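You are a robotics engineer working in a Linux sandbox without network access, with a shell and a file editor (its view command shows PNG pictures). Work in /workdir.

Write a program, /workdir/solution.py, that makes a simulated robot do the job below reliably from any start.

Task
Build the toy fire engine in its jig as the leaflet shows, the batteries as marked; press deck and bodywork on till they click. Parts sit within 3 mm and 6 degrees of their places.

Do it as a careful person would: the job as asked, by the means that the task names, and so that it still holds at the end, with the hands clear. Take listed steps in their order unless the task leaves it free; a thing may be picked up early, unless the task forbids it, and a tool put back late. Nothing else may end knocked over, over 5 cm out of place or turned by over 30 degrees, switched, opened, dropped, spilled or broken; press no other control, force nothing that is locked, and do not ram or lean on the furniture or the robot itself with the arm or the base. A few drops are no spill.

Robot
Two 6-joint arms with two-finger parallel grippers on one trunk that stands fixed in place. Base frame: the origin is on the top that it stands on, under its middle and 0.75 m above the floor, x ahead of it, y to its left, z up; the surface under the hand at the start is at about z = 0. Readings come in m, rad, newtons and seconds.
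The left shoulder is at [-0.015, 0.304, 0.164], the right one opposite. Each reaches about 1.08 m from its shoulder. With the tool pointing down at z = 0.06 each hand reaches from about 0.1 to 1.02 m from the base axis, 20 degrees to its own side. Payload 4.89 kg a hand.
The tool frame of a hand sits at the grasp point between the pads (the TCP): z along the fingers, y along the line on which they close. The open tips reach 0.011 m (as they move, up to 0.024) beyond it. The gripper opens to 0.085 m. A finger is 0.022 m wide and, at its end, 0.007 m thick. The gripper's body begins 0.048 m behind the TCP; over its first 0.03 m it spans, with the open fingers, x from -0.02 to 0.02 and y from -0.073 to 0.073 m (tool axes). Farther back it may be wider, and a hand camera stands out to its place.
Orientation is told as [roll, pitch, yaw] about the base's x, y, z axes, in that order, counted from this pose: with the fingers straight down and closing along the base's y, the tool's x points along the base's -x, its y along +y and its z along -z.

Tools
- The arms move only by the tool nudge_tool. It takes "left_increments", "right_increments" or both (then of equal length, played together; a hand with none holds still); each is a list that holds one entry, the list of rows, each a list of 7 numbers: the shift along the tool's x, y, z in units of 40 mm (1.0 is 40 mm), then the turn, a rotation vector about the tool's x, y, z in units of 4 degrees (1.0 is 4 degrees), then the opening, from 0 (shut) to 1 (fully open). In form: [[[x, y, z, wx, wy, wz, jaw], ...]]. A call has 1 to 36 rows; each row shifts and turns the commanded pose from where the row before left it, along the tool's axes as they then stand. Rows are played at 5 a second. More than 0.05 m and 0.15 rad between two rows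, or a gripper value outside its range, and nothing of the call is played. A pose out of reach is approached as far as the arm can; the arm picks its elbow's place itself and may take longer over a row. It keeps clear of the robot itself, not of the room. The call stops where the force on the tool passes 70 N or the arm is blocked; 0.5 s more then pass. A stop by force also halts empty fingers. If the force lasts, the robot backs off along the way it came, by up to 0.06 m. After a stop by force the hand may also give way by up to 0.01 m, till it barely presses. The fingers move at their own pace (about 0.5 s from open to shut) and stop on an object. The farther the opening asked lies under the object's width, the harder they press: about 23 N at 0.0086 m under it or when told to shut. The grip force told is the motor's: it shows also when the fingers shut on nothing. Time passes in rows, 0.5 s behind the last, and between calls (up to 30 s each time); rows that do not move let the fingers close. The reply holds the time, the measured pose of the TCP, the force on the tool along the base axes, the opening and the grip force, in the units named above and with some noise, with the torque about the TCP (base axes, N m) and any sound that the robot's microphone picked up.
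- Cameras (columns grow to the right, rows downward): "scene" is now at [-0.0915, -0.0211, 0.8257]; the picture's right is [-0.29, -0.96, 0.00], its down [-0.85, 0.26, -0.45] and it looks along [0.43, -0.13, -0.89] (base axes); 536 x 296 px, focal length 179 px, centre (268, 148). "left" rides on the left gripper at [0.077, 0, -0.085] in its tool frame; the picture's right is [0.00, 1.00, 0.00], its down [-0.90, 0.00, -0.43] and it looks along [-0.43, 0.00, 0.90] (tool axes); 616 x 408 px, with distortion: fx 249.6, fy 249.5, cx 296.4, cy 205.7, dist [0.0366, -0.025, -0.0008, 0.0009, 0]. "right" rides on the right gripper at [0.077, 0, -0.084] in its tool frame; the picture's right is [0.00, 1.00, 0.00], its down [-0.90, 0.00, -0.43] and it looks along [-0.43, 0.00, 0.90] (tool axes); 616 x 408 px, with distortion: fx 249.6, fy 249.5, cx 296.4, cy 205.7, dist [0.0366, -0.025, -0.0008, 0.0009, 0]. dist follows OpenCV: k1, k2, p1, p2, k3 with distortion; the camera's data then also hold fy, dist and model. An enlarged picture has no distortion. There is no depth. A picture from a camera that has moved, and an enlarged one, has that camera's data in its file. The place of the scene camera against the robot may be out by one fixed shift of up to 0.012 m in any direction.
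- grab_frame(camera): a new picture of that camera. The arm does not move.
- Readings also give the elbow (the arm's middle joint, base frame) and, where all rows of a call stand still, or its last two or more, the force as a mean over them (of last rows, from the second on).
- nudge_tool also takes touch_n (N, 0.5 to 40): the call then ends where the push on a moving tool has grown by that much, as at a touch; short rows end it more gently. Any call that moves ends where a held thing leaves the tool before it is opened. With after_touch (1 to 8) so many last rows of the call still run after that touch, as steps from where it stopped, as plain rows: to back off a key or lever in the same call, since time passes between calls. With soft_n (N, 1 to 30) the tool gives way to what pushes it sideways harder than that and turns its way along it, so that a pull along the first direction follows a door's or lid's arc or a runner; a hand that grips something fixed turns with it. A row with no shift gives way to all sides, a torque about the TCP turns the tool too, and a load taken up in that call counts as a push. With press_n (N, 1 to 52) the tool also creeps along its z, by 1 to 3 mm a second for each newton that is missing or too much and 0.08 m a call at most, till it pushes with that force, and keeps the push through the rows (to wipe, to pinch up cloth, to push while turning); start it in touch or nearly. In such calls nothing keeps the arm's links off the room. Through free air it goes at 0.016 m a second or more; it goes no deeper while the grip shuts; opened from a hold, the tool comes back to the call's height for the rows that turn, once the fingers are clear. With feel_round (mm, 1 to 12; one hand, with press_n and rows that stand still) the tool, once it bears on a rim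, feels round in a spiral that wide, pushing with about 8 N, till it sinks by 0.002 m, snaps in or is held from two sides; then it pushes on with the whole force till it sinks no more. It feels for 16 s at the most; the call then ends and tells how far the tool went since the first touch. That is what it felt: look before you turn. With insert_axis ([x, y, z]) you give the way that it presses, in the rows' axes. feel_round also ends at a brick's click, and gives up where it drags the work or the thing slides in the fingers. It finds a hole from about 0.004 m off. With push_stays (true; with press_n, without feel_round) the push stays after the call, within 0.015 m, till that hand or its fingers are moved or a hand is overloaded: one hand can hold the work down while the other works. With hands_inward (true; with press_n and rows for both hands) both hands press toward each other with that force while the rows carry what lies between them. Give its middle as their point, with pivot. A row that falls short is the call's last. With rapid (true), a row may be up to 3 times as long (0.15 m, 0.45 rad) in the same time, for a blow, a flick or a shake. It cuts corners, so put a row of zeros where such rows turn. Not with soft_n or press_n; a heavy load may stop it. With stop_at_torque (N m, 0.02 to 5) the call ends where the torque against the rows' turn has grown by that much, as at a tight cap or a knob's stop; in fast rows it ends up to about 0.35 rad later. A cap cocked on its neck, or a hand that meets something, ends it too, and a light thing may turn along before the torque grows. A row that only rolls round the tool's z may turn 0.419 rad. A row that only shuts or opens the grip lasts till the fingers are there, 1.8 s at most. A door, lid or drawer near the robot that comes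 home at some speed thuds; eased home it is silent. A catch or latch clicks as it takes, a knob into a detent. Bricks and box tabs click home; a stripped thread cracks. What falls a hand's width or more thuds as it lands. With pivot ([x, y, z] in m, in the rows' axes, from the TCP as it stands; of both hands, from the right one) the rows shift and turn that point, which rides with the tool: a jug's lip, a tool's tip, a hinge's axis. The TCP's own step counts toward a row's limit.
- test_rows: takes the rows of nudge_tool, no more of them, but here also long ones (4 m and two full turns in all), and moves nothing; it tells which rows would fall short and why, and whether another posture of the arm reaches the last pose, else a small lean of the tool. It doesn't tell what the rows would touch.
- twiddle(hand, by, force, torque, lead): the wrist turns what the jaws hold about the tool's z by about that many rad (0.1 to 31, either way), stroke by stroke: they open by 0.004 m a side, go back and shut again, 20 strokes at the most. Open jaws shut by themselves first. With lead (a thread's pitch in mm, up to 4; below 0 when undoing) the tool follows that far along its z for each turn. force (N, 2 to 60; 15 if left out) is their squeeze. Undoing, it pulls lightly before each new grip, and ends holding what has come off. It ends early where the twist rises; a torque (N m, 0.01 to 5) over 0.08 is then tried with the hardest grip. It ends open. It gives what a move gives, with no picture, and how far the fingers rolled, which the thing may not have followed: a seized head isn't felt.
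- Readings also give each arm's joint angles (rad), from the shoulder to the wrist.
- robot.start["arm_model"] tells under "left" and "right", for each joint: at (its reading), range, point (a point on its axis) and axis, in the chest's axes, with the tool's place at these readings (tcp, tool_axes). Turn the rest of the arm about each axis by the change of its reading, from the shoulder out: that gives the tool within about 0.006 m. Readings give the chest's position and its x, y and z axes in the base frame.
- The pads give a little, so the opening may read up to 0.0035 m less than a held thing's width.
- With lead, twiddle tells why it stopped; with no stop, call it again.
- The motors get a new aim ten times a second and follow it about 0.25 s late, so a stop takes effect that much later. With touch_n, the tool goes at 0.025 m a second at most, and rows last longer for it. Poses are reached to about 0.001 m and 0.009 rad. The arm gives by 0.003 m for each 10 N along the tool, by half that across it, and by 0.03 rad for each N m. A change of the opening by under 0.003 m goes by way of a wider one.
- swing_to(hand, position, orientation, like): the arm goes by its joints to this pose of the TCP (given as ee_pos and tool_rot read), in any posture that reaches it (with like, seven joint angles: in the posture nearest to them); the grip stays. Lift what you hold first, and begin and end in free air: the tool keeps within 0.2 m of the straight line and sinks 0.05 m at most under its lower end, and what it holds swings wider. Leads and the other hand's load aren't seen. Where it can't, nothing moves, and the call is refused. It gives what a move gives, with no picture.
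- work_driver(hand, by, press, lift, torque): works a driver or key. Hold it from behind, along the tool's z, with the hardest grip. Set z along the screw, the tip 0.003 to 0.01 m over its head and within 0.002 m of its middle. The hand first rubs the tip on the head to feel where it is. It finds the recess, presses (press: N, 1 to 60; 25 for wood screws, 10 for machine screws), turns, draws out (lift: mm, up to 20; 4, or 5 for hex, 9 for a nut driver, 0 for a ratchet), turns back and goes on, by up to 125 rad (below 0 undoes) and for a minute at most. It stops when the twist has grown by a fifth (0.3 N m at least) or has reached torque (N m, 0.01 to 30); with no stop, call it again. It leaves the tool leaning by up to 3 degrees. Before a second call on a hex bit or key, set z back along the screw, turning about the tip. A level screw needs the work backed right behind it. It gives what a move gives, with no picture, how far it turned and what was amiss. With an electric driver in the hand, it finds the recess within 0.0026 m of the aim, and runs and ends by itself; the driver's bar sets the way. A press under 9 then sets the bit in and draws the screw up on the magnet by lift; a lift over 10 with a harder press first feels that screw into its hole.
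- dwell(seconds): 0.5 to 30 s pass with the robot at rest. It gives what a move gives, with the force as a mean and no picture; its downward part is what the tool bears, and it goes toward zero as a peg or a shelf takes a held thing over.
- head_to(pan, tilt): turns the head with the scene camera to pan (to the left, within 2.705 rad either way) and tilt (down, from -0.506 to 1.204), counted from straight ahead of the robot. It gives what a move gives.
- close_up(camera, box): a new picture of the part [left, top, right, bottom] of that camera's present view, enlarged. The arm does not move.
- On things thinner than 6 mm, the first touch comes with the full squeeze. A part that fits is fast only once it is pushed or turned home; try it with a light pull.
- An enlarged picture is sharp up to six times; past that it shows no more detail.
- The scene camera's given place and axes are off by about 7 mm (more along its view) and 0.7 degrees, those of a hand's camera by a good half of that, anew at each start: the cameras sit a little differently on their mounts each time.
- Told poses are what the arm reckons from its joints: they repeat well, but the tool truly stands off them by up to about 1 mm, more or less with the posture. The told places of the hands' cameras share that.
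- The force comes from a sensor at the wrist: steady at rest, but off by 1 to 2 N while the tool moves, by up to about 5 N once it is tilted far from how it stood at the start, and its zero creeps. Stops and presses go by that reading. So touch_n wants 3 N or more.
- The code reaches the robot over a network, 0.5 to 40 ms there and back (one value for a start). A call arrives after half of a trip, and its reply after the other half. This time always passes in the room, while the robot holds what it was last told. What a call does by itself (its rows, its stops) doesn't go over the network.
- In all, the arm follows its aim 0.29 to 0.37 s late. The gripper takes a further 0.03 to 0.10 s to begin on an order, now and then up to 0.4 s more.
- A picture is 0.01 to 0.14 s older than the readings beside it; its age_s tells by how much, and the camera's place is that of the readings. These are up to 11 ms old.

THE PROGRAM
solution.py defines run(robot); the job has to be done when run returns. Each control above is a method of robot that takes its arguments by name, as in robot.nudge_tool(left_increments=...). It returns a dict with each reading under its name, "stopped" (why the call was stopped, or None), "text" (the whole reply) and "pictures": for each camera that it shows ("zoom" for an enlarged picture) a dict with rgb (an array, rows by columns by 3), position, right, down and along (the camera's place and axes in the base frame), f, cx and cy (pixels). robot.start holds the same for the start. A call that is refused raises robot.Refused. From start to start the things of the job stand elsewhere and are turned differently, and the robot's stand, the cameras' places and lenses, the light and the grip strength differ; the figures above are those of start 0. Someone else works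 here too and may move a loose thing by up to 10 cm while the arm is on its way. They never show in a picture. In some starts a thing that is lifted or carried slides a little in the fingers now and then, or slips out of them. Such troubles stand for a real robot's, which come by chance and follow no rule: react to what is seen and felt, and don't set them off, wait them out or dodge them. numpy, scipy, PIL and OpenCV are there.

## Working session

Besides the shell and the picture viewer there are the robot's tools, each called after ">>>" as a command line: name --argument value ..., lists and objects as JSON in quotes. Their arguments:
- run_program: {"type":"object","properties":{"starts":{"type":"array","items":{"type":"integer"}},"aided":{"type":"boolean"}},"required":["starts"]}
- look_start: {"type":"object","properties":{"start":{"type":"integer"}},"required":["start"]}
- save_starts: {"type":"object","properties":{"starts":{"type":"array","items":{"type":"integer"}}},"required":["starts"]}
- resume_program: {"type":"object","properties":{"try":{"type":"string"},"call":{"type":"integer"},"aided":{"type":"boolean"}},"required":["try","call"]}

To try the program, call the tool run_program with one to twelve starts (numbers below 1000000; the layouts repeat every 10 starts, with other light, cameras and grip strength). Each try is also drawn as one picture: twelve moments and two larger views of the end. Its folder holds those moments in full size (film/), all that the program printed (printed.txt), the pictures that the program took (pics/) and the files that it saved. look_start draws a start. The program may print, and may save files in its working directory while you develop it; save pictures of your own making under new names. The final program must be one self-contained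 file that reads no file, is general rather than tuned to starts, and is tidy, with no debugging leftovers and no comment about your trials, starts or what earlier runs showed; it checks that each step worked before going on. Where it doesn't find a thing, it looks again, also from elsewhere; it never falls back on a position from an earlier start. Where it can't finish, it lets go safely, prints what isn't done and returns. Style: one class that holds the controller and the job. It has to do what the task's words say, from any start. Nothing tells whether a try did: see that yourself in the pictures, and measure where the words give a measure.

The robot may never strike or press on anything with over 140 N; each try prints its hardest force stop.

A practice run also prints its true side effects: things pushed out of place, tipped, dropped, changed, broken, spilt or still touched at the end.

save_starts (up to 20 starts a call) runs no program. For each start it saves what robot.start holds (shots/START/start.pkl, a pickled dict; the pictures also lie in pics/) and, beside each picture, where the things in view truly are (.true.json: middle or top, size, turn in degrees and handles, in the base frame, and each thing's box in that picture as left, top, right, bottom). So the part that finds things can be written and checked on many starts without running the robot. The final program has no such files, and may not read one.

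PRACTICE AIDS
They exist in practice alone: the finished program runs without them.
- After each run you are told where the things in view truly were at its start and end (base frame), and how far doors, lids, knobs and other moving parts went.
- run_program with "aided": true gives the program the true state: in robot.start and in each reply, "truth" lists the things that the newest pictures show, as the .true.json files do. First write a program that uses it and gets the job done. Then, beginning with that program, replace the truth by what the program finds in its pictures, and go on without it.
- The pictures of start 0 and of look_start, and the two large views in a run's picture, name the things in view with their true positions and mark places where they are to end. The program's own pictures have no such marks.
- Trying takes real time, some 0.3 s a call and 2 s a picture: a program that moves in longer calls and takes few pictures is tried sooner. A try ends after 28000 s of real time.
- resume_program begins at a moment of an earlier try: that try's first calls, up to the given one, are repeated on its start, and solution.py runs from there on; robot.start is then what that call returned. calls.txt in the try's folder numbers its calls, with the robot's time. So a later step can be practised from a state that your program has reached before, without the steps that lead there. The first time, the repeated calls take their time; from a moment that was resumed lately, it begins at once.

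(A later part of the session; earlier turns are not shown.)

View /workdir/dev/v.png

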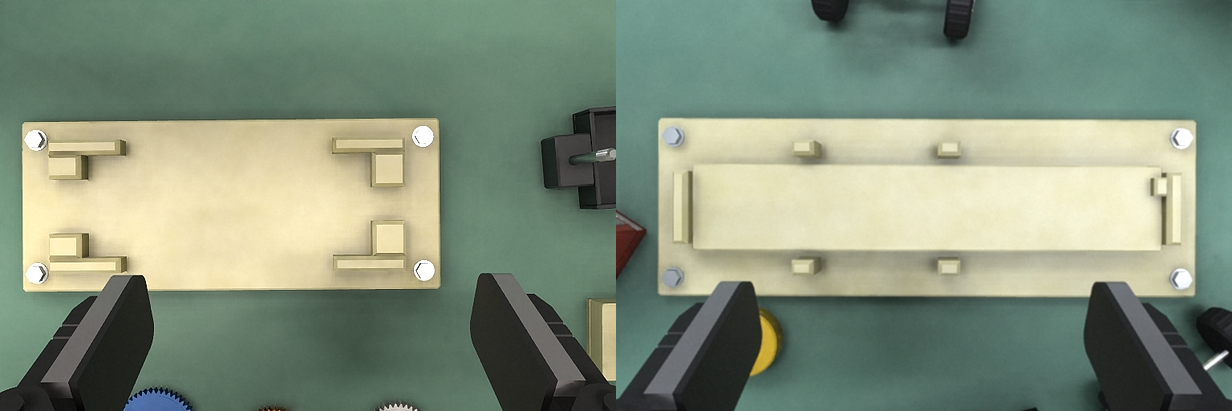

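```bash
cd /workdir && ls . src dev runs && wc -l src/*.py dev/*.py && cat src/a_geom.py src/b_parts.py
```

```text
.:
dev
pics
runs
shots
solution.py
src
start0

dev:
__pycache__
_all.py
b1.pkl
b1.py
ba.py
cal5.pkl
e1.py
env.py
harness.py
j1.py
lay.py
lefts.png
mfit.py
mk.py
o1.txt
o2.txt
photo.py
pk.py
rights.png
s1.py
s2.py
s3.py
s4.py
s5.py
scenes.png
sheet.py
show.py
t1.py
t2.py
t3.py
t4.py
t5.py
t6.py
top.py
v.png
vis0.py
w.py
world0.pkl
world1.pkl
world2.pkl
world3.pkl
world4.pkl
world5.pkl
world6.pkl
world7.pkl
world8.pkl
world9.pkl
xl.py

runs:
002_start1
003_start3
004_start3
005_start3
006_start3
008_start100
008_start101
008_start102
008_start103
008_start104
008_start105
008_start106
008_start107
008_start108
008_start109
009_start2
009_start4
010_start2

src:
a_geom.py
b_parts.py
c_vision.py
d_find.py
e_arm.py
f_job.py
g_do.py
   145 src/a_geom.py
   116 src/b_parts.py
   189 src/c_vision.py
   157 src/d_find.py
   219 src/e_arm.py
   341 src/f_job.py
   192 src/g_do.py
  1359 dev/_all.py
    33 dev/b1.py
    48 dev/ba.py
    11 dev/e1.py
    12 dev/env.py
    81 dev/harness.py
    12 dev/j1.py
    13 dev/lay.py
    56 dev/mfit.py
     9 dev/mk.py
    10 dev/photo.py
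     8 dev/pk.py
    25 dev/s1.py
     9 dev/s2.py
    33 dev/s3.py
     3 dev/s4.py
    23 dev/s5.py
    11 dev/sheet.py
     9 dev/show.py
     6 dev/t1.py
    41 dev/t2.py
    10 dev/t3.py
    73 dev/t4.py
     4 dev/t5.py
     6 dev/t6.py
    14 dev/top.py
   106 dev/vis0.py
    34 dev/w.py
    79 dev/xl.py
  3497 total
import itertools
from copy import copy
from functools import lru_cache
from types import SimpleNamespace as Record

import cv2
import numpy as np
from numpy.linalg import inv, norm
from scipy.optimize import least_squares
from scipy.spatial import ConvexHull

MM = 1e-3
PI = np.pi
QUARTER = np.array([[0, 1], [-1, 0]])


# ---------------------------------------------------------------- poses (4 x 4 matrices)

def pose(xyz=(0, 0, 0), turn=(0, 0, 0)):
    m = np.eye(4)
    m[:3, :3] = cv2.Rodrigues(np.array(turn, float))[0]
    m[:3, 3] = xyz
    return m


def twist(six):
    return pose(six[:3], six[3:])


def flat(x=0., y=0., z=0., yaw=0.):
    return pose((x, y, z), (0, 0, yaw))


def moved(m, points):
    return np.asarray(points) @ m[:3, :3].T + m[:3, 3]


def turn_of(m):
    return cv2.Rodrigues(np.ascontiguousarray(m[:3, :3]))[0].ravel()


def yaw_of(m):
    """Heading of a part or of the tool, told by its y axis."""
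    return np.arctan2(-m[0, 1], m[1, 1])


def wrap(angle):
    return (angle + PI) % (2 * PI) - PI


def shifted(m, xyz):
    return pose(xyz) @ m


# ---------------------------------------------------------------- shapes from convex solids (mm)

def block(x0, x1, y0, y1, z0, z1, bevel=0., drop=None):
    """A box; its top edges are bevelled inward by bevel (one figure, or one for each side)."""
    b = np.broadcast_to(bevel, 4)
    drop = b.max() if drop is None else drop
    points = list(itertools.product((x0, x1), (y0, y1), (z0, z1 - drop)))
    if drop:
        points += itertools.product((x0 + b[0], x1 - b[1]), (y0 + b[2], y1 - b[3]), (z1,))
    return np.array(points, float)


def rounded(x0, x1, y0, y1, z0, z1, c):
    """A box with all its edges chamfered by c."""
    corners = np.array(list(itertools.product((x0, x1), (y0, y1), (z0, z1))), float)
    inward = np.sign(corners.mean(0) - corners) * c
    return np.concatenate([corners + inward * (1 - axis) for axis in np.eye(3)])


def lathe(a, b, profile, axis='z', sides=24):
    """A turned solid round an axis through (a, b), from its (radius, height) profile."""
    t = np.arange(sides) * 2 * PI / sides
    points = np.concatenate([np.stack([a + r * np.cos(t), b + r * np.sin(t), np.full(sides, float(h))], 1)
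                             for r, h in profile])
    return points[:, {'z': [0, 1, 2], 'y': [0, 2, 1], 'x': [2, 0, 1]}[axis]]


def peg(x, y, z0, z1, radius, tip=1.):
    return lathe(x, y, [(radius, z0), (radius, z1 - 1.5 * tip), (radius - tip, z1)], sides=18)


def mirrored(solid, x=False, y=False):
    return [solid * (sx, sy, 1) for sx in (1, -1)[:1 + x] for sy in (1, -1)[:1 + y]]


def along_edges(edges, spacing):
    return np.concatenate([np.linspace(a, b, int(norm(b - a) / spacing) + 2)[:-1] for a, b in edges])


def convex(corners, colour):
    """A convex solid (in m) with its face planes, its edges and the normals of the faces beside each edge."""
    corners = corners * MM
    hull = ConvexHull(corners)
    eq = hull.equations
    pairs = [(i, j, k) for i, beside in enumerate(hull.neighbors) for j, k in enumerate(beside)
             if k > i and eq[i, :3] @ eq[k, :3] < .9999]
    return Record(corners=corners, colour=colour,
                  planes=eq[np.unique(np.round(eq, 5) + 0., axis=0, return_index=True)[1]],
                  edges=np.array([corners[np.delete(hull.simplices[i], j)] for i, j, _ in pairs]),
                  flanks=np.array([eq[[i, k], :3] for i, _, k in pairs]))


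def shape(*groups):
    """A rigid thing from (colour, [corners of a convex solid in mm, ...]) groups."""
    solids = [convex(corners, colour) for colour, group in groups for corners in group]
    corners = np.concatenate([solid.corners for solid in solids])
    edges = np.concatenate([solid.edges for solid in solids])
    outline = np.concatenate([corners, along_edges(edges, 5 * MM)])
    return Record(solids=solids, corners=corners, low=corners.min(0), high=corners.max(0), edges=edges,
                  boxes=np.array([(solid.corners.min(0), solid.corners.max(0)) for solid in solids]),
                  flanks=np.concatenate([solid.flanks for solid in solids]),
                  outline=outline[np.unique(np.round(outline / (4 * MM)), axis=0, return_index=True)[1]])


def joined(scene):
    """One shape from several (shape, pose)."""
    return shape(*[(solid.colour, [moved(place, solid.corners) / MM]) for body, place in scene
                   for solid in body.solids])


def within(points, low, high):
    return points[np.flatnonzero(cv2.inRange(points[None], low, high))]


def gap(points, scene, limit):
    """The least distance from the points to a scene of (shape, pose); limit where all are farther."""
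    for body, place in scene:
        middle = moved(place, (body.low + body.high) / 2)
        half = np.abs(place[:3, :3]) @ (body.high - body.low) / 2 + limit
        near = within(points, middle - half, middle + half)
        if not len(near):
            continue
        near = (near - place[:3, 3]) @ place[:3, :3]
        boxes = body.boxes + [[-limit], [limit]]
        for index in np.flatnonzero(((boxes[:, 0] < near.max(0)) & (boxes[:, 1] > near.min(0))).all(1)):
            planes, close = body.solids[index].planes, within(near, *boxes[index])
            limit = np.maximum((planes[:, :3] @ close.T + planes[:, 3:]).max(0),
                               norm(close - np.clip(close, *body.boxes[index]), axis=1)).min(initial=limit)
            if not limit:
                return 0.
    return limit


# ---------------------------------------------------------------- the kit (mm; x is the front, z = 0 the underside)

MAT, CREAM, STEEL, WHITE = (105, 150, 122), (240, 232, 175), (150, 150, 150), (222, 222, 216)
GREY, DARK, CLOTH, BLACK, HOSE = (150, 152, 158), (85, 83, 84), (60, 56, 56), (38, 38, 38), (190, 185, 165)
RED, ORANGE, YELLOW, GREEN, BLUE = (195, 38, 38), (225, 115, 45), (230, 195, 45), (28, 125, 82), (35, 70, 200)

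AXLES_X, BAY_X, BAY_Y, MARK_X, FLOOR = (-114, -42, 100), -77.5, 14, 15, 4


def chassis_solids():
    solids = [block(-123, 130, -25.1, 25.1, 0, FLOOR), block(-130, -123, -6, 25.1, 0, FLOOR),
              block(-130, -123, -25.1, -18, 0, FLOOR), peg(-122, 14, FLOOR, 29.7, 3), peg(119, 0, FLOOR, 29.7, 3),
              block(-31.7, -28.7, -10, 10, FLOOR, 10, (.3, 1, .3, .3), 1.5),
              block(86.7, 89.7, -10, 10, FLOOR, 10, (1, .3, .3, .3), 1.5)]
    one_side = [block(-130, 130, 25.1, 28, 0, 8.8),
                *[block(x0, x1, y, y + 3, FLOOR, 10, (.3, .3, 1, .3), 1.5)
                  for x0, x1, y in ((-28, -5, 13.7), (32, 48, 13.7), (53, 86, 10.7))],
                block(BAY_X - 25, BAY_X + 25, BAY_Y + 7.6, BAY_Y + 10.5, FLOOR, 8.8, (.3, .3, 1, .3), 1.5),
                block(BAY_X - 25, BAY_X + 25, BAY_Y - 10.6, BAY_Y - 7.7, FLOOR, 8.8, (.3, .3, .3, 1), 1.5),
                block(BAY_X + 25.7, BAY_X + 28.7, BAY_Y - 8, BAY_Y + 8, FLOOR, 15.9, (1, .3, .3, .3), 1.5),
                block(BAY_X - 28.7, BAY_X - 25.7, BAY_Y - 8, BAY_Y + 8, FLOOR, 15.9, (.3, 1, .3, .3), 1.5)]
    for x in AXLES_X:
        one_side += [block(x - 7, x + 7, 19, 24.4, FLOOR, 10.4),
                     block(x - 7, x - 2.3, 19, 24.4, FLOOR, 21.2, (.5, 2.2, 1.3, 1.3), 2.2),
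                     block(x + 2.3, x + 7, 19, 24.4, FLOOR, 21.2, (2.2, .5, 1.3, 1.3), 2.2)]
    return solids + [half for solid in one_side for half in mirrored(solid, y=True)]


def spot(x, y, z, radius):
    """The mouth of a hole in a level face."""
    return lathe(x, y, [(radius, z), (radius, z + .1)])


SHAPES = dict(
    jig=shape(
        (CREAM, [block(-158, 158, -52, 52, 0, 7.3), block(-130.7, 130.7, -24.2, 24.2, 7, 22, 1),
                 block(-130.7, -123.7, -17.2, -6.9, 21, 29, (0, 1.5, 1.5, 1.5), 3),
                 *mirrored(block(130.9, 139, -20, 20, 7, 29, (3, 1, 1.5, 1.5), 3), x=True),
                 *mirrored(block(-18, -6, 28.7, 36.8, 7, 29.3, (1.5, 1.5, 3, 0), 3), y=True),
                 *mirrored(block(62, 74, 28.7, 36.8, 7, 29.3, (1.5, 1.5, 3, 0), 3), y=True)]),
        (STEEL, mirrored(lathe(148.3, 41, [(5.7, 7), (5.7, 8.5)]), True, True))),
    chassis=shape(
        (DARK, chassis_solids()),
        (WHITE, [bar for x in (BAY_X - MARK_X, BAY_X + MARK_X)
                 for bar in mirrored(block(x - 4.7, x + 4.7, BAY_Y - 1.1, BAY_Y + 1.1, FLOOR, FLOOR + .1), y=True)])),
    axle=shape(
        (BLACK, mirrored(lathe(0, 21.7, [(19.7, 29), (21.7, 31), (21.7, 41), (19.7, 43)], 'y', 32), y=True)),
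        (WHITE, [lathe(0, 21.7, [(5.6, -10.2), (5.6, 10.2)], 'y')]),
        (STEEL, [lathe(0, 21.7, [(1.5, -29), (1.5, 29)], 'y', 18),
                 *mirrored(lathe(0, 21.7, [(13.4, 43), (13.4, 43.3)], 'y'), y=True)])),
    battery=shape(
        (GREEN, [lathe(0, 7, [(7, -24.7), (7, 9.9)], 'x')]),
        (WHITE, [lathe(0, 7, [(7, 9.9), (7, 23.7)], 'x')]),
        (STEEL, [lathe(0, 7, [(5.6, -24.9), (5.6, -24.7)], 'x'), lathe(0, 7, [(2.7, 23.7), (2.7, 25)], 'x')])),
    rest=shape(
        (CREAM, [block(-20, 20, -37, 37, 0, 5, 1), *mirrored(block(-18, 18, 13.7, 16, 5, 7.8, .7), y=True),
                 *mirrored(block(-18, 18, 30, 32.3, 5, 7.8, .7), y=True)])),
    gearbox=shape((BLACK, [block(-57, 21, -12.8, 12.8, 0, 21.4, 1), block(21, 57, -9.8, 9.8, 0, 21.4, 1)])),
    deck=shape(
        (GREY, [block(-130, 130, -28, 28, 0, 21), block(71.6, 127.2, -25.1, 25.1, 21, 27.3, 1.5),
                peg(-52, 0, 21, 28.5, 3), peg(48.4, 0, 21, 28.5, 3),
                *mirrored(peg(-110.5, 14.5, 21, 35, 2.5), y=True), *mirrored(peg(88.8, 11, 27.3, 32.7, 2.5), y=True)]),
        (WHITE, [block(130, 136, -28, 28, 2, 12, 1)]),
        (BLACK, [spot(-122, 14, 21, 3.2)])),
    reel=shape(
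        (ORANGE, [lathe(0, 0, [(13, 0), (13, 2.5)], sides=32), lathe(0, 0, [(13, 17.5), (13, 20)], sides=32)]),
        (HOSE, [lathe(0, 0, [(12.7, 2.5), (12.7, 17.5)], sides=32)]),
        (BLACK, [spot(0, 0, 20, 3.3)])),
    seat=shape((CLOTH, [rounded(-11, 11, -20, 20, 0, 9.4, 1), rounded(-11, 11, -20, 20, 9.4, 15, 2),
                        rounded(-11, -4, -20, 20, 13, 33, 2)])),
    tank=shape(
        (RED, [block(-71, 71, -28, 28, 0, 44, 1), peg(-59, 0, 44, 51, 2.5), peg(-41, 0, 44, 51, 2.5)]),
        (WHITE, [block(54, 60, -13, 13, 44, 58)])),
    cab=shape((RED, [block(-31, 31, -28, 28, 0, 52, 1.5), *mirrored(peg(13, 13, 52, 58.5, 2.5), y=True)])),
    turntable=shape((YELLOW, [lathe(0, 0, [(19, 0), (19, 13.2), (18.2, 14)], sides=32), peg(-6, 0, 14, 21, 2.5),
                              peg(9, 0, 14, 21, 2.5), block(-18, -14.5, -8, 8, 14, 24, .8)])),
    lightbar=shape(
        (BLUE, [rounded(-7, 7, -22, 22, 0, 8.2, 1), rounded(-7, 7, -22, 22, 8.2, 15, 2.5)]),
        (WHITE, [block(-7.2, 7.2, -4, 4, 8.2, 15.3)])),
    ladder=shape(
        (WHITE, [block(-82, -51, -13, 13, 0, 12), *mirrored(block(-51, 82, 9.9, 13, 0, 12), y=True),
                 *[block(x - 1.5, x + 1.5, -9.9, 9.9, 0, 3.5) for x in range(-40, 78, 13)]]),
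        (DARK, [spot(-74, 0, 12, 3), spot(-59, 0, 12, 3)])))


# ---------------------------------------------------------------- the leaflet

def step(name, on, x, y, z, entry, click=False):
    """A part's place on the one that carries it; entry is how far above that place it first meets a guide."""
    return Record(name=name, kind=name.split()[-1], on=on, seat=flat(x * MM, y * MM, z * MM), entry=entry * MM,
                  click=click)


STEPS = [step('chassis', 'jig', 0, 0, 22, 7.3),
         *[step(name + ' axle', 'chassis', x, 0, -9.8, 10.8) for name, x in zip(('rear', 'middle', 'front'), AXLES_X)],
         step('left battery', 'chassis', BAY_X, BAY_Y, FLOOR, 11.9),
         step('right battery', 'chassis', BAY_X, -BAY_Y, FLOOR, 11.9),
         step('gearbox', 'chassis', 29, 0, FLOOR, 6),
         step('deck', 'chassis', 0, 0, 9, 21, click=True),
         step('left reel', 'deck', -110.5, 14.5, 21, 14), step('right reel', 'deck', -110.5, -14.5, 21, 14),
         step('seat', 'deck', 88.8, 0, 27.3, 5.4),
         step('tank', 'deck', -7, 0, 21, 7.5, click=True), step('cab', 'deck', 99, 0, 21, 39.3, click=True),
         step('turntable', 'tank', -50, 0, 44, 7), step('lightbar', 'cab', 13, 0, 52, 6.5),
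         step('ladder', 'turntable', 68, 0, 14, 7)]


# (turn that leaves a part as it is, cost of gripping it so)
ALIKE = dict(
    axle=[(flat(yaw=flip) @ flat(z=.0217) @ pose(turn=(0, spin, 0)) @ flat(z=-.0217), 6 * spin ** 2 + abs(spin))
          for flip in (0, PI) for spin in np.radians([0, 15, -15, 30, -30])],
    reel=[(flat(yaw=k * PI / 6), 0) for k in range(12)], lightbar=[(flat(), 0), (flat(yaw=PI), 0)])

# How a part may lie on the bench: as it was laid out, and otherwise.
LIES = {kind: [flat()] for kind in SHAPES} | dict(battery=[flat(z=5 * MM), flat()])
```

```bash
cd /workdir && cat src/c_vision.py src/d_find.py
```

```text
# ---------------------------------------------------------------- fitting shapes to pictures

def tone(rgb):
    """Brightness and two hues on a log scale, so that steps do not depend on exposure or colour cast."""
    mix = np.array([[.33, 1.4, 0], [.34, -1.4, -.7], [.33, 0, .7]], np.float32)
    return np.log(np.asarray(rgb, np.float32) + 16) @ mix


def as_view(picture, mount=np.eye(4), hidden_by=()):
    """A picture without distortion and its camera's pose; mount corrects the pose that the robot tells."""
    rgb, f = np.asarray(picture['rgb']), picture['f']
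    centre = np.array([picture['cx'], picture['cy']]) - .5
    if picture.get('dist') is not None:
        lens, pinhole = (np.array([[f, 0, centre[0]], [0, fy, centre[1]], [0, 0, 1]])
                         for fy in (picture.get('fy', f), f))
        maps = cv2.initUndistortRectifyMap(lens, np.array(picture['dist']), None, pinhole, rgb.shape[1::-1],
                                           cv2.CV_32FC1)
        rgb = cv2.remap(rgb, *maps, cv2.INTER_LINEAR, borderMode=cv2.BORDER_REPLICATE)
    u, _, v = np.linalg.svd(np.array([picture['right'], picture['down'], picture['along']]).T)
    told = pose(picture['position'])
    told[:3, :3] = u @ v
    return Record(rgb=rgb, tone=cv2.GaussianBlur(tone(rgb), (0, 0), .7), f=f, centre=centre, told=told,
                  size=np.array(rgb.shape[1::-1]), camera=told @ mount, hidden_by=list(hidden_by))


def coarser(view, place, pixel):
    """The view shrunk till a pixel spans so many mm at place; never enlarged."""
    scale = norm(place[:3, 3] - view.camera[:3, 3]) / view.f / (pixel * MM)
    if scale > .9:
        return view
    small = cv2.resize(view.rgb, None, fx=scale, fy=scale, interpolation=cv2.INTER_AREA)
    return Record(**dict(vars(view), rgb=small, tone=cv2.GaussianBlur(tone(small), (0, 0), .6), f=view.f * scale,
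                         centre=(view.centre + .5) * scale - .5, size=np.array(small.shape[1::-1])))


def project(view, points):
    seen = moved(inv(view.camera), points)
    return view.f * seen[..., :2] / np.maximum(seen[..., 2:], 1e-3) + view.centre


def in_frame(view, pixels, border=3):
    return ((pixels >= border) & (pixels <= view.size - 1 - border)).all(-1)


def cast(view, scene, pixels):
    """Depth and expected colour at these pixels, in a scene of (shape, pose) on the mat."""
    rays = np.column_stack([(pixels - view.centre) / view.f, np.ones(len(pixels))])
    depth = np.full(len(rays), np.inf)
    colour = np.tile(np.array(MAT, float), (len(rays), 1))
    for body, place in scene:
        local = inv(place) @ view.camera
        way = rays @ local[:3, :3].T
        for solid in body.solids:
            seen = (solid.corners - local[:3, 3]) @ local[:3, :3]
            seen = seen[:, :2] / np.maximum(seen[:, 2:], 1e-3)
            near = np.flatnonzero(((rays[:, :2] >= seen.min(0)) & (rays[:, :2] <= seen.max(0))).all(1))
            if not len(near):
                continue
            normals = solid.planes[:, :3]
            slope = way[near] @ normals.T + 1e-12
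            t = -(normals @ local[:3, 3] + solid.planes[:, 3]) / slope
            entry = np.where(slope < 0, t, -1)
            face, entry = entry.argmax(1), entry.max(1)
            hit = (entry > 0) & (entry < np.where(slope > 0, t, np.inf).min(1)) & (entry < depth[near])
            depth[near[hit]] = entry[hit]
            shade = .55 + .45 * np.clip(normals[face[hit]] @ place[2, :3], -.3, 1)
            colour[near[hit]] = np.outer(shade, solid.colour)
    return depth, colour


def visible_edges(view, body, place, others=(), spacing=4.):
    """Points on the edges that the camera should see, each with its direction and its expected colour step."""
    a, b = body.edges.transpose(1, 0, 2)
    facing = np.einsum('ekj,ej->ek', body.flanks, moved(inv(place), view.camera[:3, 3]) - a) > 0
    sharp = body.flanks.prod(1).sum(1) < .92
    a, b = body.edges[(facing[:, 0] != facing[:, 1]) | (sharp & facing.all(1))].transpose(1, 0, 2)
    span = project(view, moved(place, b)) - project(view, moved(place, a))
    length = norm(span, axis=1) + 1e-9
    count = np.clip(np.round(length / spacing), 1, 300).astype(int)
    of = np.repeat(np.arange(len(a)), count)
    along = (np.arange(len(of)) - (np.cumsum(count) - count)[of] + .5) / count[of]
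    points = a[of] + (b - a)[of] * along[:, None]
    pixels = project(view, moved(place, points))
    depth = moved(inv(view.camera) @ place, points)[:, 2]
    inside = (depth > .03) & in_frame(view, pixels)
    of, points, pixels, depth = of[inside], points[inside], pixels[inside], depth[inside]
    across = (span / length[:, None])[of] @ QUARTER
    nearest, colour = cast(view, [(body, place), *others],
                           np.concatenate([pixels + k * across for k in (-.8, 0, .8)]))
    nearest = np.minimum(nearest.reshape(3, -1)[1], cast(view, view.hidden_by, pixels)[0])
    colour = tone(colour).reshape(3, -1, 3)
    step = colour[2] - colour[0]
    contrast = norm(step, axis=1)
    weight = np.minimum(1, length / count / spacing)[of] * np.minimum(1, contrast / .5)
    keep = (nearest > depth - .3 * MM) & (contrast > .15)
    return Record(points=points[keep], across=across[keep], weight=weight[keep],
                  step=step[keep] / contrast[keep, None])


def edge_profiles(view, edges, place, reach):
    """How strongly the picture steps as expected, at each whole pixel from -reach to reach across the edges."""
    line = (project(view, moved(place, edges.points))[:, None]
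            + np.arange(-reach - 1, reach + 2)[:, None] * edges.across[:, None])
    total = sum(cv2.remap(view.tone, (line + k * edges.across[:, None] @ QUARTER).astype(np.float32), None,
                          cv2.INTER_LINEAR, borderMode=cv2.BORDER_REPLICATE) for k in (-1.5, 0, 1.5))
    return np.einsum('nkc,nc->nk', total[:, 2:] - total[:, :-2], edges.step) / 3


def edge_offsets(view, edges, place, reach):
    """For each edge point, how far off (pixels) the matching step lies and how clear it is (0 to 1)."""
    g = edge_profiles(view, edges, place, reach + 1)
    offsets = np.arange(-reach, reach + 1)
    left, mid, right = g[:, :-2], g[:, 1:-1], g[:, 2:]
    clear = np.where((mid >= left) & (mid > right) & (mid > .04), mid / (np.abs(mid) + .15), 0)
    at = np.arange(len(g)), (clear * np.exp(-(offsets / reach) ** 2)).argmax(1)
    fraction = .5 * (left - right)[at] / np.minimum((left - 2 * mid + right)[at], -1e-6)
    return offsets[at[1]] + np.clip(fraction, -1, 1), clear[at]


def edge_slopes(view, edges, place, frame):
    """Pixels that each edge point moves across its edge, for a shift along or a turn about the frame's axes."""
    seen, frame = moved(inv(view.camera) @ place, edges.points), inv(view.camera) @ frame
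    g = np.column_stack([edges.across, -(edges.across * seen[:, :2]).sum(1) / seen[:, 2]]) * view.f / seen[:, 2:]
    return np.hstack([g @ frame[:3, :3], np.cross(seen - frame[:3, 3], g) @ frame[:3, :3]])


def search(view, body, place, spans, others=(), pivot=np.eye(4)):
    """The best pose on a grid round place; spans are its half sizes along and about the pivot's axes."""
    view = coarser(view, place, 1.)
    edges = visible_edges(view, body, place, others)
    if len(edges.weight) < 8:
        return place
    slopes = edge_slopes(view, edges, place, place @ pivot)
    travel = np.abs(slopes).max(0) * spans
    steps = np.array(list(itertools.product(*[span * np.linspace(-1, 1, 2 * min(int(pixels / 1.5), 10) + 1)
                                              if pixels >= 1.5 else [0.] for span, pixels in zip(spans, travel)])))
    reach = int(travel.sum()) + 2
    g = np.maximum(edge_profiles(view, edges, place, reach), 0)
    g = cv2.blur(g / (g + .15), (3, 1)) * edges.weight[:, None]
    score = sum(row[np.round(steps @ slope).astype(int) + reach] for row, slope in zip(g, slopes))
    return place @ pivot @ twist(steps[np.argmax(score)]) @ inv(pivot)


def robust_step(slopes, offsets, weight, reach, spread, so_far):
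    """Least squares that ignores stray edges and keeps within the spread of where the fit began."""
    step, stiff = np.zeros(len(spread)), np.diag(1 / (np.array(spread, float) + 1e-7) ** 2)
    for _ in range(5):
        w = weight / (1 + ((offsets - slopes @ step) / (.6 * reach)) ** 2) ** 2
        step = np.linalg.solve(slopes.T @ (slopes * w[:, None]) + 4 * stiff,
                               slopes.T @ (w * offsets) - 4 * stiff @ so_far)
    return step


def fit(view, body, place, spread, others=(), pivot=np.eye(4), pixels=(1., .5, .25)):
    """The pose refined from coarse to fine, and the share of its edges that the picture bears out."""
    so_far, shares = np.zeros(6), []
    for pixel in pixels:
        level = coarser(view, place, pixel)
        edges = visible_edges(level, body, place, others)
        if len(edges.weight) < 8:
            return place, 0.
        for reach in (3, 2, 2):
            offsets, clear = edge_offsets(level, edges, place, reach)
            slopes = edge_slopes(level, edges, place, place @ pivot)
            step = robust_step(slopes, offsets, edges.weight * clear, reach, spread, so_far)
            so_far += step
            place = place @ pivot @ twist(step) @ inv(pivot)
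        shares.append(np.average(clear * np.exp(-(offsets - slopes @ step) ** 2 / 2), weights=edges.weight))
    return place, float(np.mean(shares))


def share_in_sight(view, body, place):
    points = moved(place, body.outline)
    pixels = project(view, points)
    clear = cast(view, view.hidden_by, pixels)[0] > moved(inv(view.camera), points)[:, 2]
    return np.mean(in_frame(view, pixels) & clear)


def solve_mount(seen, jig, doubt):
    """The camera's error on its mount and the jig's pose, from (told camera pose, jig as that camera saw it)."""
    def misfit(x):
        errors = [inv(jig @ flat(*x[6:8], 0, x[8])) @ told @ twist(x[:6]) @ local for told, local in seen]
        return np.concatenate([*[np.append(e[:3, 3] / (.5 * MM), turn_of(e) / .003) for e in errors],
                               x[:3] / .006, x[3:6] / .01, x[6:8] / doubt])

    x = least_squares(misfit, np.zeros(9), x_scale=.01, diff_step=None).x
    return twist(x[:6]), jig @ flat(*x[6:8], 0, x[8])


# ---------------------------------------------------------------- finding things on the mat

# Tones against the mat's own: lit, in shade and in glare.
PALETTE = dict(
    mat=[(.15, 0, 0), (-.4, .01, 0), (-.8, .03, .01)],
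    dark=[(-1.6, .22, .06), (-1.3, .34, .08), (-.8, .34, .08), (-.35, .34, .09)],
    pale=[(.2, .3, .09), (.65, .33, .07)],
    cream=[(.55, .37, -.06), (.1, .38, -.1)],
    brown=[(-.25, .7, -.15), (-.8, .7, -.12)],
    red=[(-.4, 1.9, .04), (.15, 1.1, .05), (-1, 1.5, .05)],
    orange=[(.1, 1.15, -.4), (-.35, 1.05, -.35), (.35, .85, -.2), (.5, .68, -.1)],
    yellow=[(.2, .55, -.52), (-.3, .5, -.5), (.5, .45, -.3)],
    green=[(-.45, -.9, -.1), (-.2, -.45, -.05), (-.9, -.5, -.05)],
    blue=[(-.4, -.45, .6), (0, -.15, .45), (-.9, -.1, .5), (.2, .05, .3)])

# For each kind, large ones first: the hues that it shows, the colour of its shape that shows them, and into how
# many headings a full turn is split when telling its front from its back.
LOOKS = dict(jig=('cream pale', CREAM, 2), tank=('red', RED, 2), deck=('pale', GREY, 2),
             chassis=('dark pale', DARK, 2), ladder=('pale', WHITE, 2), cab=('red', RED, 8),
             gearbox=('dark', BLACK, 2), axle=('dark', BLACK, 1), battery=('green', GREEN, 2),
             turntable=('yellow', YELLOW, 12), reel=('orange', ORANGE, 1), lightbar=('blue', BLUE, 3),
             seat=('dark', CLOTH, 10))

CELL, BENCH_CORNER, BENCH_CELLS = 3 * MM, np.array([-.12, -1.35]), (290, 900)
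BENCH = BENCH_CORNER + CELL * np.moveaxis(np.indices(BENCH_CELLS), 0, -1)


def silhouette(view, scene):
    """1 where a scene of (shape, pose) shows in the picture, and a little round it."""
    mask = np.zeros(view.size[::-1], np.uint8)
    for body, place in scene:
        for solid in body.solids:
            points = moved(place, np.concatenate([solid.corners, solid.edges.mean(1)]))
            points = points[moved(inv(view.camera), points)[:, 2] > .02]
            if len(points) > 2:
                cv2.fillConvexPoly(mask, cv2.convexHull(np.round(project(view, points)).astype(np.int32)), 1)
    return cv2.dilate(mask, np.ones((5, 5)))


def hue_shares(view):
    """For each hue of the palette, a picture of how far each pixel has it; all zero where no mat is in sight."""
    t = view.tone
    greenish = t[(t[..., 1] < -.2) & (t[..., 1] > -.6) & (t[..., 2] < 0)]
    if len(greenish) < .03 * t[..., 0].size:
        return {hue: np.zeros_like(t[..., 0]) for hue in PALETTE}
    t = t - np.median(greenish, 0)
    miss = {hue: np.min([(((t - shade) * (.35, 1, 1.6)).astype(np.float32) ** 2).sum(-1) for shade in shades], 0)
            for hue, shades in PALETTE.items()}
    least = np.min(list(miss.values()), 0)
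    near = {hue: np.exp((least - value) / .015) for hue, value in miss.items()}
    seen = (1 - silhouette(view, view.hidden_by)) / sum(near.values())
    return {hue: share * seen for hue, share in near.items()}


def from_above(view, picture, height=0.):
    """A picture laid onto the bench's grid, true to scale for what lies at this height."""
    cells = np.array([(0, CELL, BENCH_CORNER[0]), (CELL, 0, BENCH_CORNER[1]), (0, 0, height), (0, 0, 1)])
    lens = np.array([(view.f, 0, view.centre[0]), (0, view.f, view.centre[1]), (0, 0, 1)])
    return cv2.warpPerspective(picture.astype(np.float32), lens @ inv(view.camera)[:3] @ cells, BENCH_CELLS[::-1],
                               flags=cv2.INTER_LINEAR | cv2.WARP_INVERSE_MAP)


def footprint(scene):
    """The cells of the bench that a scene of (shape, pose) covers."""
    mask = np.zeros(BENCH_CELLS, np.uint8)
    for body, place in scene:
        for solid in body.solids:
            cells = (moved(place, solid.corners)[:, :2] - BENCH_CORNER)[:, ::-1] / CELL
            cv2.fillConvexPoly(mask, cv2.convexHull(np.round(cells).astype(np.int32)), 1)
    return mask > 0


def stencil(kind, place):
    """The kind's coloured outline from above, and a rim round it, on the bench's grid."""
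    corners = [moved(place, solid.corners)[:, 1::-1] for solid in SHAPES[kind].solids
               if solid.colour == LOOKS[kind][1]]
    half = int(np.abs(np.concatenate(corners)).max() / CELL) + 6
    fine = np.zeros((4 * (2 * half + 1),) * 2, np.uint8)
    for points in corners:
        cv2.fillConvexPoly(fine, cv2.convexHull(np.round(4 * (points / CELL + half) + 1.5).astype(np.int32)), 1)
    rim = cv2.dilate(fine, cv2.getStructuringElement(cv2.MORPH_ELLIPSE, (25, 25))) - fine
    masks = [cv2.resize(m.astype(np.float32), (2 * half + 1,) * 2, interpolation=cv2.INTER_AREA) for m in (fine, rim)]
    return [mask / mask.sum() for mask in masks]


def candidates(view, kind, lie, known, zone, most=4):
    """(score, pose) within the zone where the hues suggest such a thing lying this way up, the known ones aside."""
    body, hues = SHAPES[kind], LOOKS[kind][0].split()
    height = min(.7 * moved(lie, body.corners)[:, 2].max(), 7 * MM if kind == 'jig' else 1)
    new = 1 - silhouette(view, known)
    own = from_above(view, new * sum(view.shares[hue] for hue in hues), height)
    foreign = from_above(view, new * sum(share for hue, share in view.shares.items()
                                         if hue not in ('mat', 'cream', *hues)), height)
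    left, top, width, depth = cv2.boundingRect(((own > .5) & zone).astype(np.uint8))
    if not width:
        return []
    crop = np.s_[max(top - 9, 0):top + depth + 9, max(left - 9, 0):left + width + 9]
    length = (body.high - body.low).max()
    count = int(np.clip(length / (7 * MM), 8, 36))
    yaws = np.arange(count * (2 if kind == 'battery' else 1)) * PI / count
    scores = []
    for yaw in yaws:
        inside, rim = stencil(kind, flat(yaw=yaw) @ lie)
        scores.append(cv2.filter2D(own[crop], -1, inside, borderType=cv2.BORDER_CONSTANT)
                      - cv2.filter2D(.8 * own[crop] + .4 * foreign[crop], -1, rim, borderType=cv2.BORDER_CONSTANT))
    best, heading, points, found = np.max(scores, 0) * zone[crop], yaws[np.argmax(scores, 0)], BENCH[crop], []
    while len(found) < most and best.max() > .2:
        at = np.unravel_index(best.argmax(), best.shape)
        found.append((float(best[at]), flat(*points[at], 0, heading[at]) @ lie))
        best[norm(points - points[at], axis=-1) < .45 * length] = 0
    return found


def recognise(view, kind, place, others=(), shift=12 * MM, all_ways=True):
    """The pose near place at which a thing at rest fits the picture best, and how well (0 to 1)."""
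    body, ways = SHAPES[kind], LOOKS[kind][2]
    turn = 0 if kind == 'reel' else min(PI / ways if ways > 2 else 1, .012 / (body.high - body.low).max() + .03)
    sway = .05 if kind == 'axle' else 0
    best = place, 0.
    for way in range(ways if all_ways else 1):
        start = flat(*place[:3, 3], 2 * PI * way / ways) @ shifted(place, -place[:3, 3])
        upright = inv(start) @ flat(*start[:3, 3], yaw_of(start))
        start = search(view, body, start, (shift, shift, 0, 0, 0, turn), others, upright)
        spread = (5 * MM, 5 * MM, (2 if sway else .4) * MM, sway, 0, turn)
        best = max(best, fit(view, body, start, spread, others, upright), key=lambda found: found[1])
    return best


def fixtures(views, known, zone):
    """What stands on the bench besides the known things, as one shape; and the cells of bare mat."""
    bare, vacant, brown, cream, filled = (np.zeros(BENCH_CELLS, bool) for _ in range(5))
    for view in views:
        mine = silhouette(view, known)
        bare |= from_above(view, view.shares['mat'] * (1 - mine)) > .6
        vacant |= from_above(view, np.maximum(view.shares['mat'], mine)) > .5
        brown |= from_above(view, view.shares['brown']) > .5
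        cream |= from_above(view, view.shares['cream']) > .5
        filled |= from_above(view, sum(view.shares.values()) * (1 - mine)) > .5
    solids, x, y = [], BENCH[:, 0, 0] / MM, BENCH[0, :, 1] / MM
    behind = np.zeros(BENCH_CELLS, bool)
    for column in range(0, BENCH_CELLS[1], 6):
        strip = np.s_[column:column + 6]
        blocked = np.convolve(vacant[:, strip].mean(1) < .7, np.ones(15))[14:] > 14
        row = np.argmax((blocked & (x > 500)) | (x > 690))
        behind[row - 2:, strip] = True
        lean = 0 if brown[row:row + 8, strip].mean() > .3 else 60
        solids.append(block(x[row], 800, y[column], y[column] + 18, 0, 270 if lean else 160, (lean, 0, 0, 0),
                            269 if lean else 0))
    things = cv2.morphologyEx((filled & ~vacant & ~behind & zone).astype(np.uint8), cv2.MORPH_OPEN, np.ones((4, 4)))
    count, labels = cv2.connectedComponents(things)
    for label in range(1, count):
        outline = cv2.convexHull(np.float32(BENCH[labels == label] / MM))[:, 0]
        top = 7.8 if cream[labels == label].mean() > .4 else 45
        solids.append(np.array([(*corner, z) for corner in outline for z in (0, top)], float))
    return shape((GREY, solids)), bare
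```

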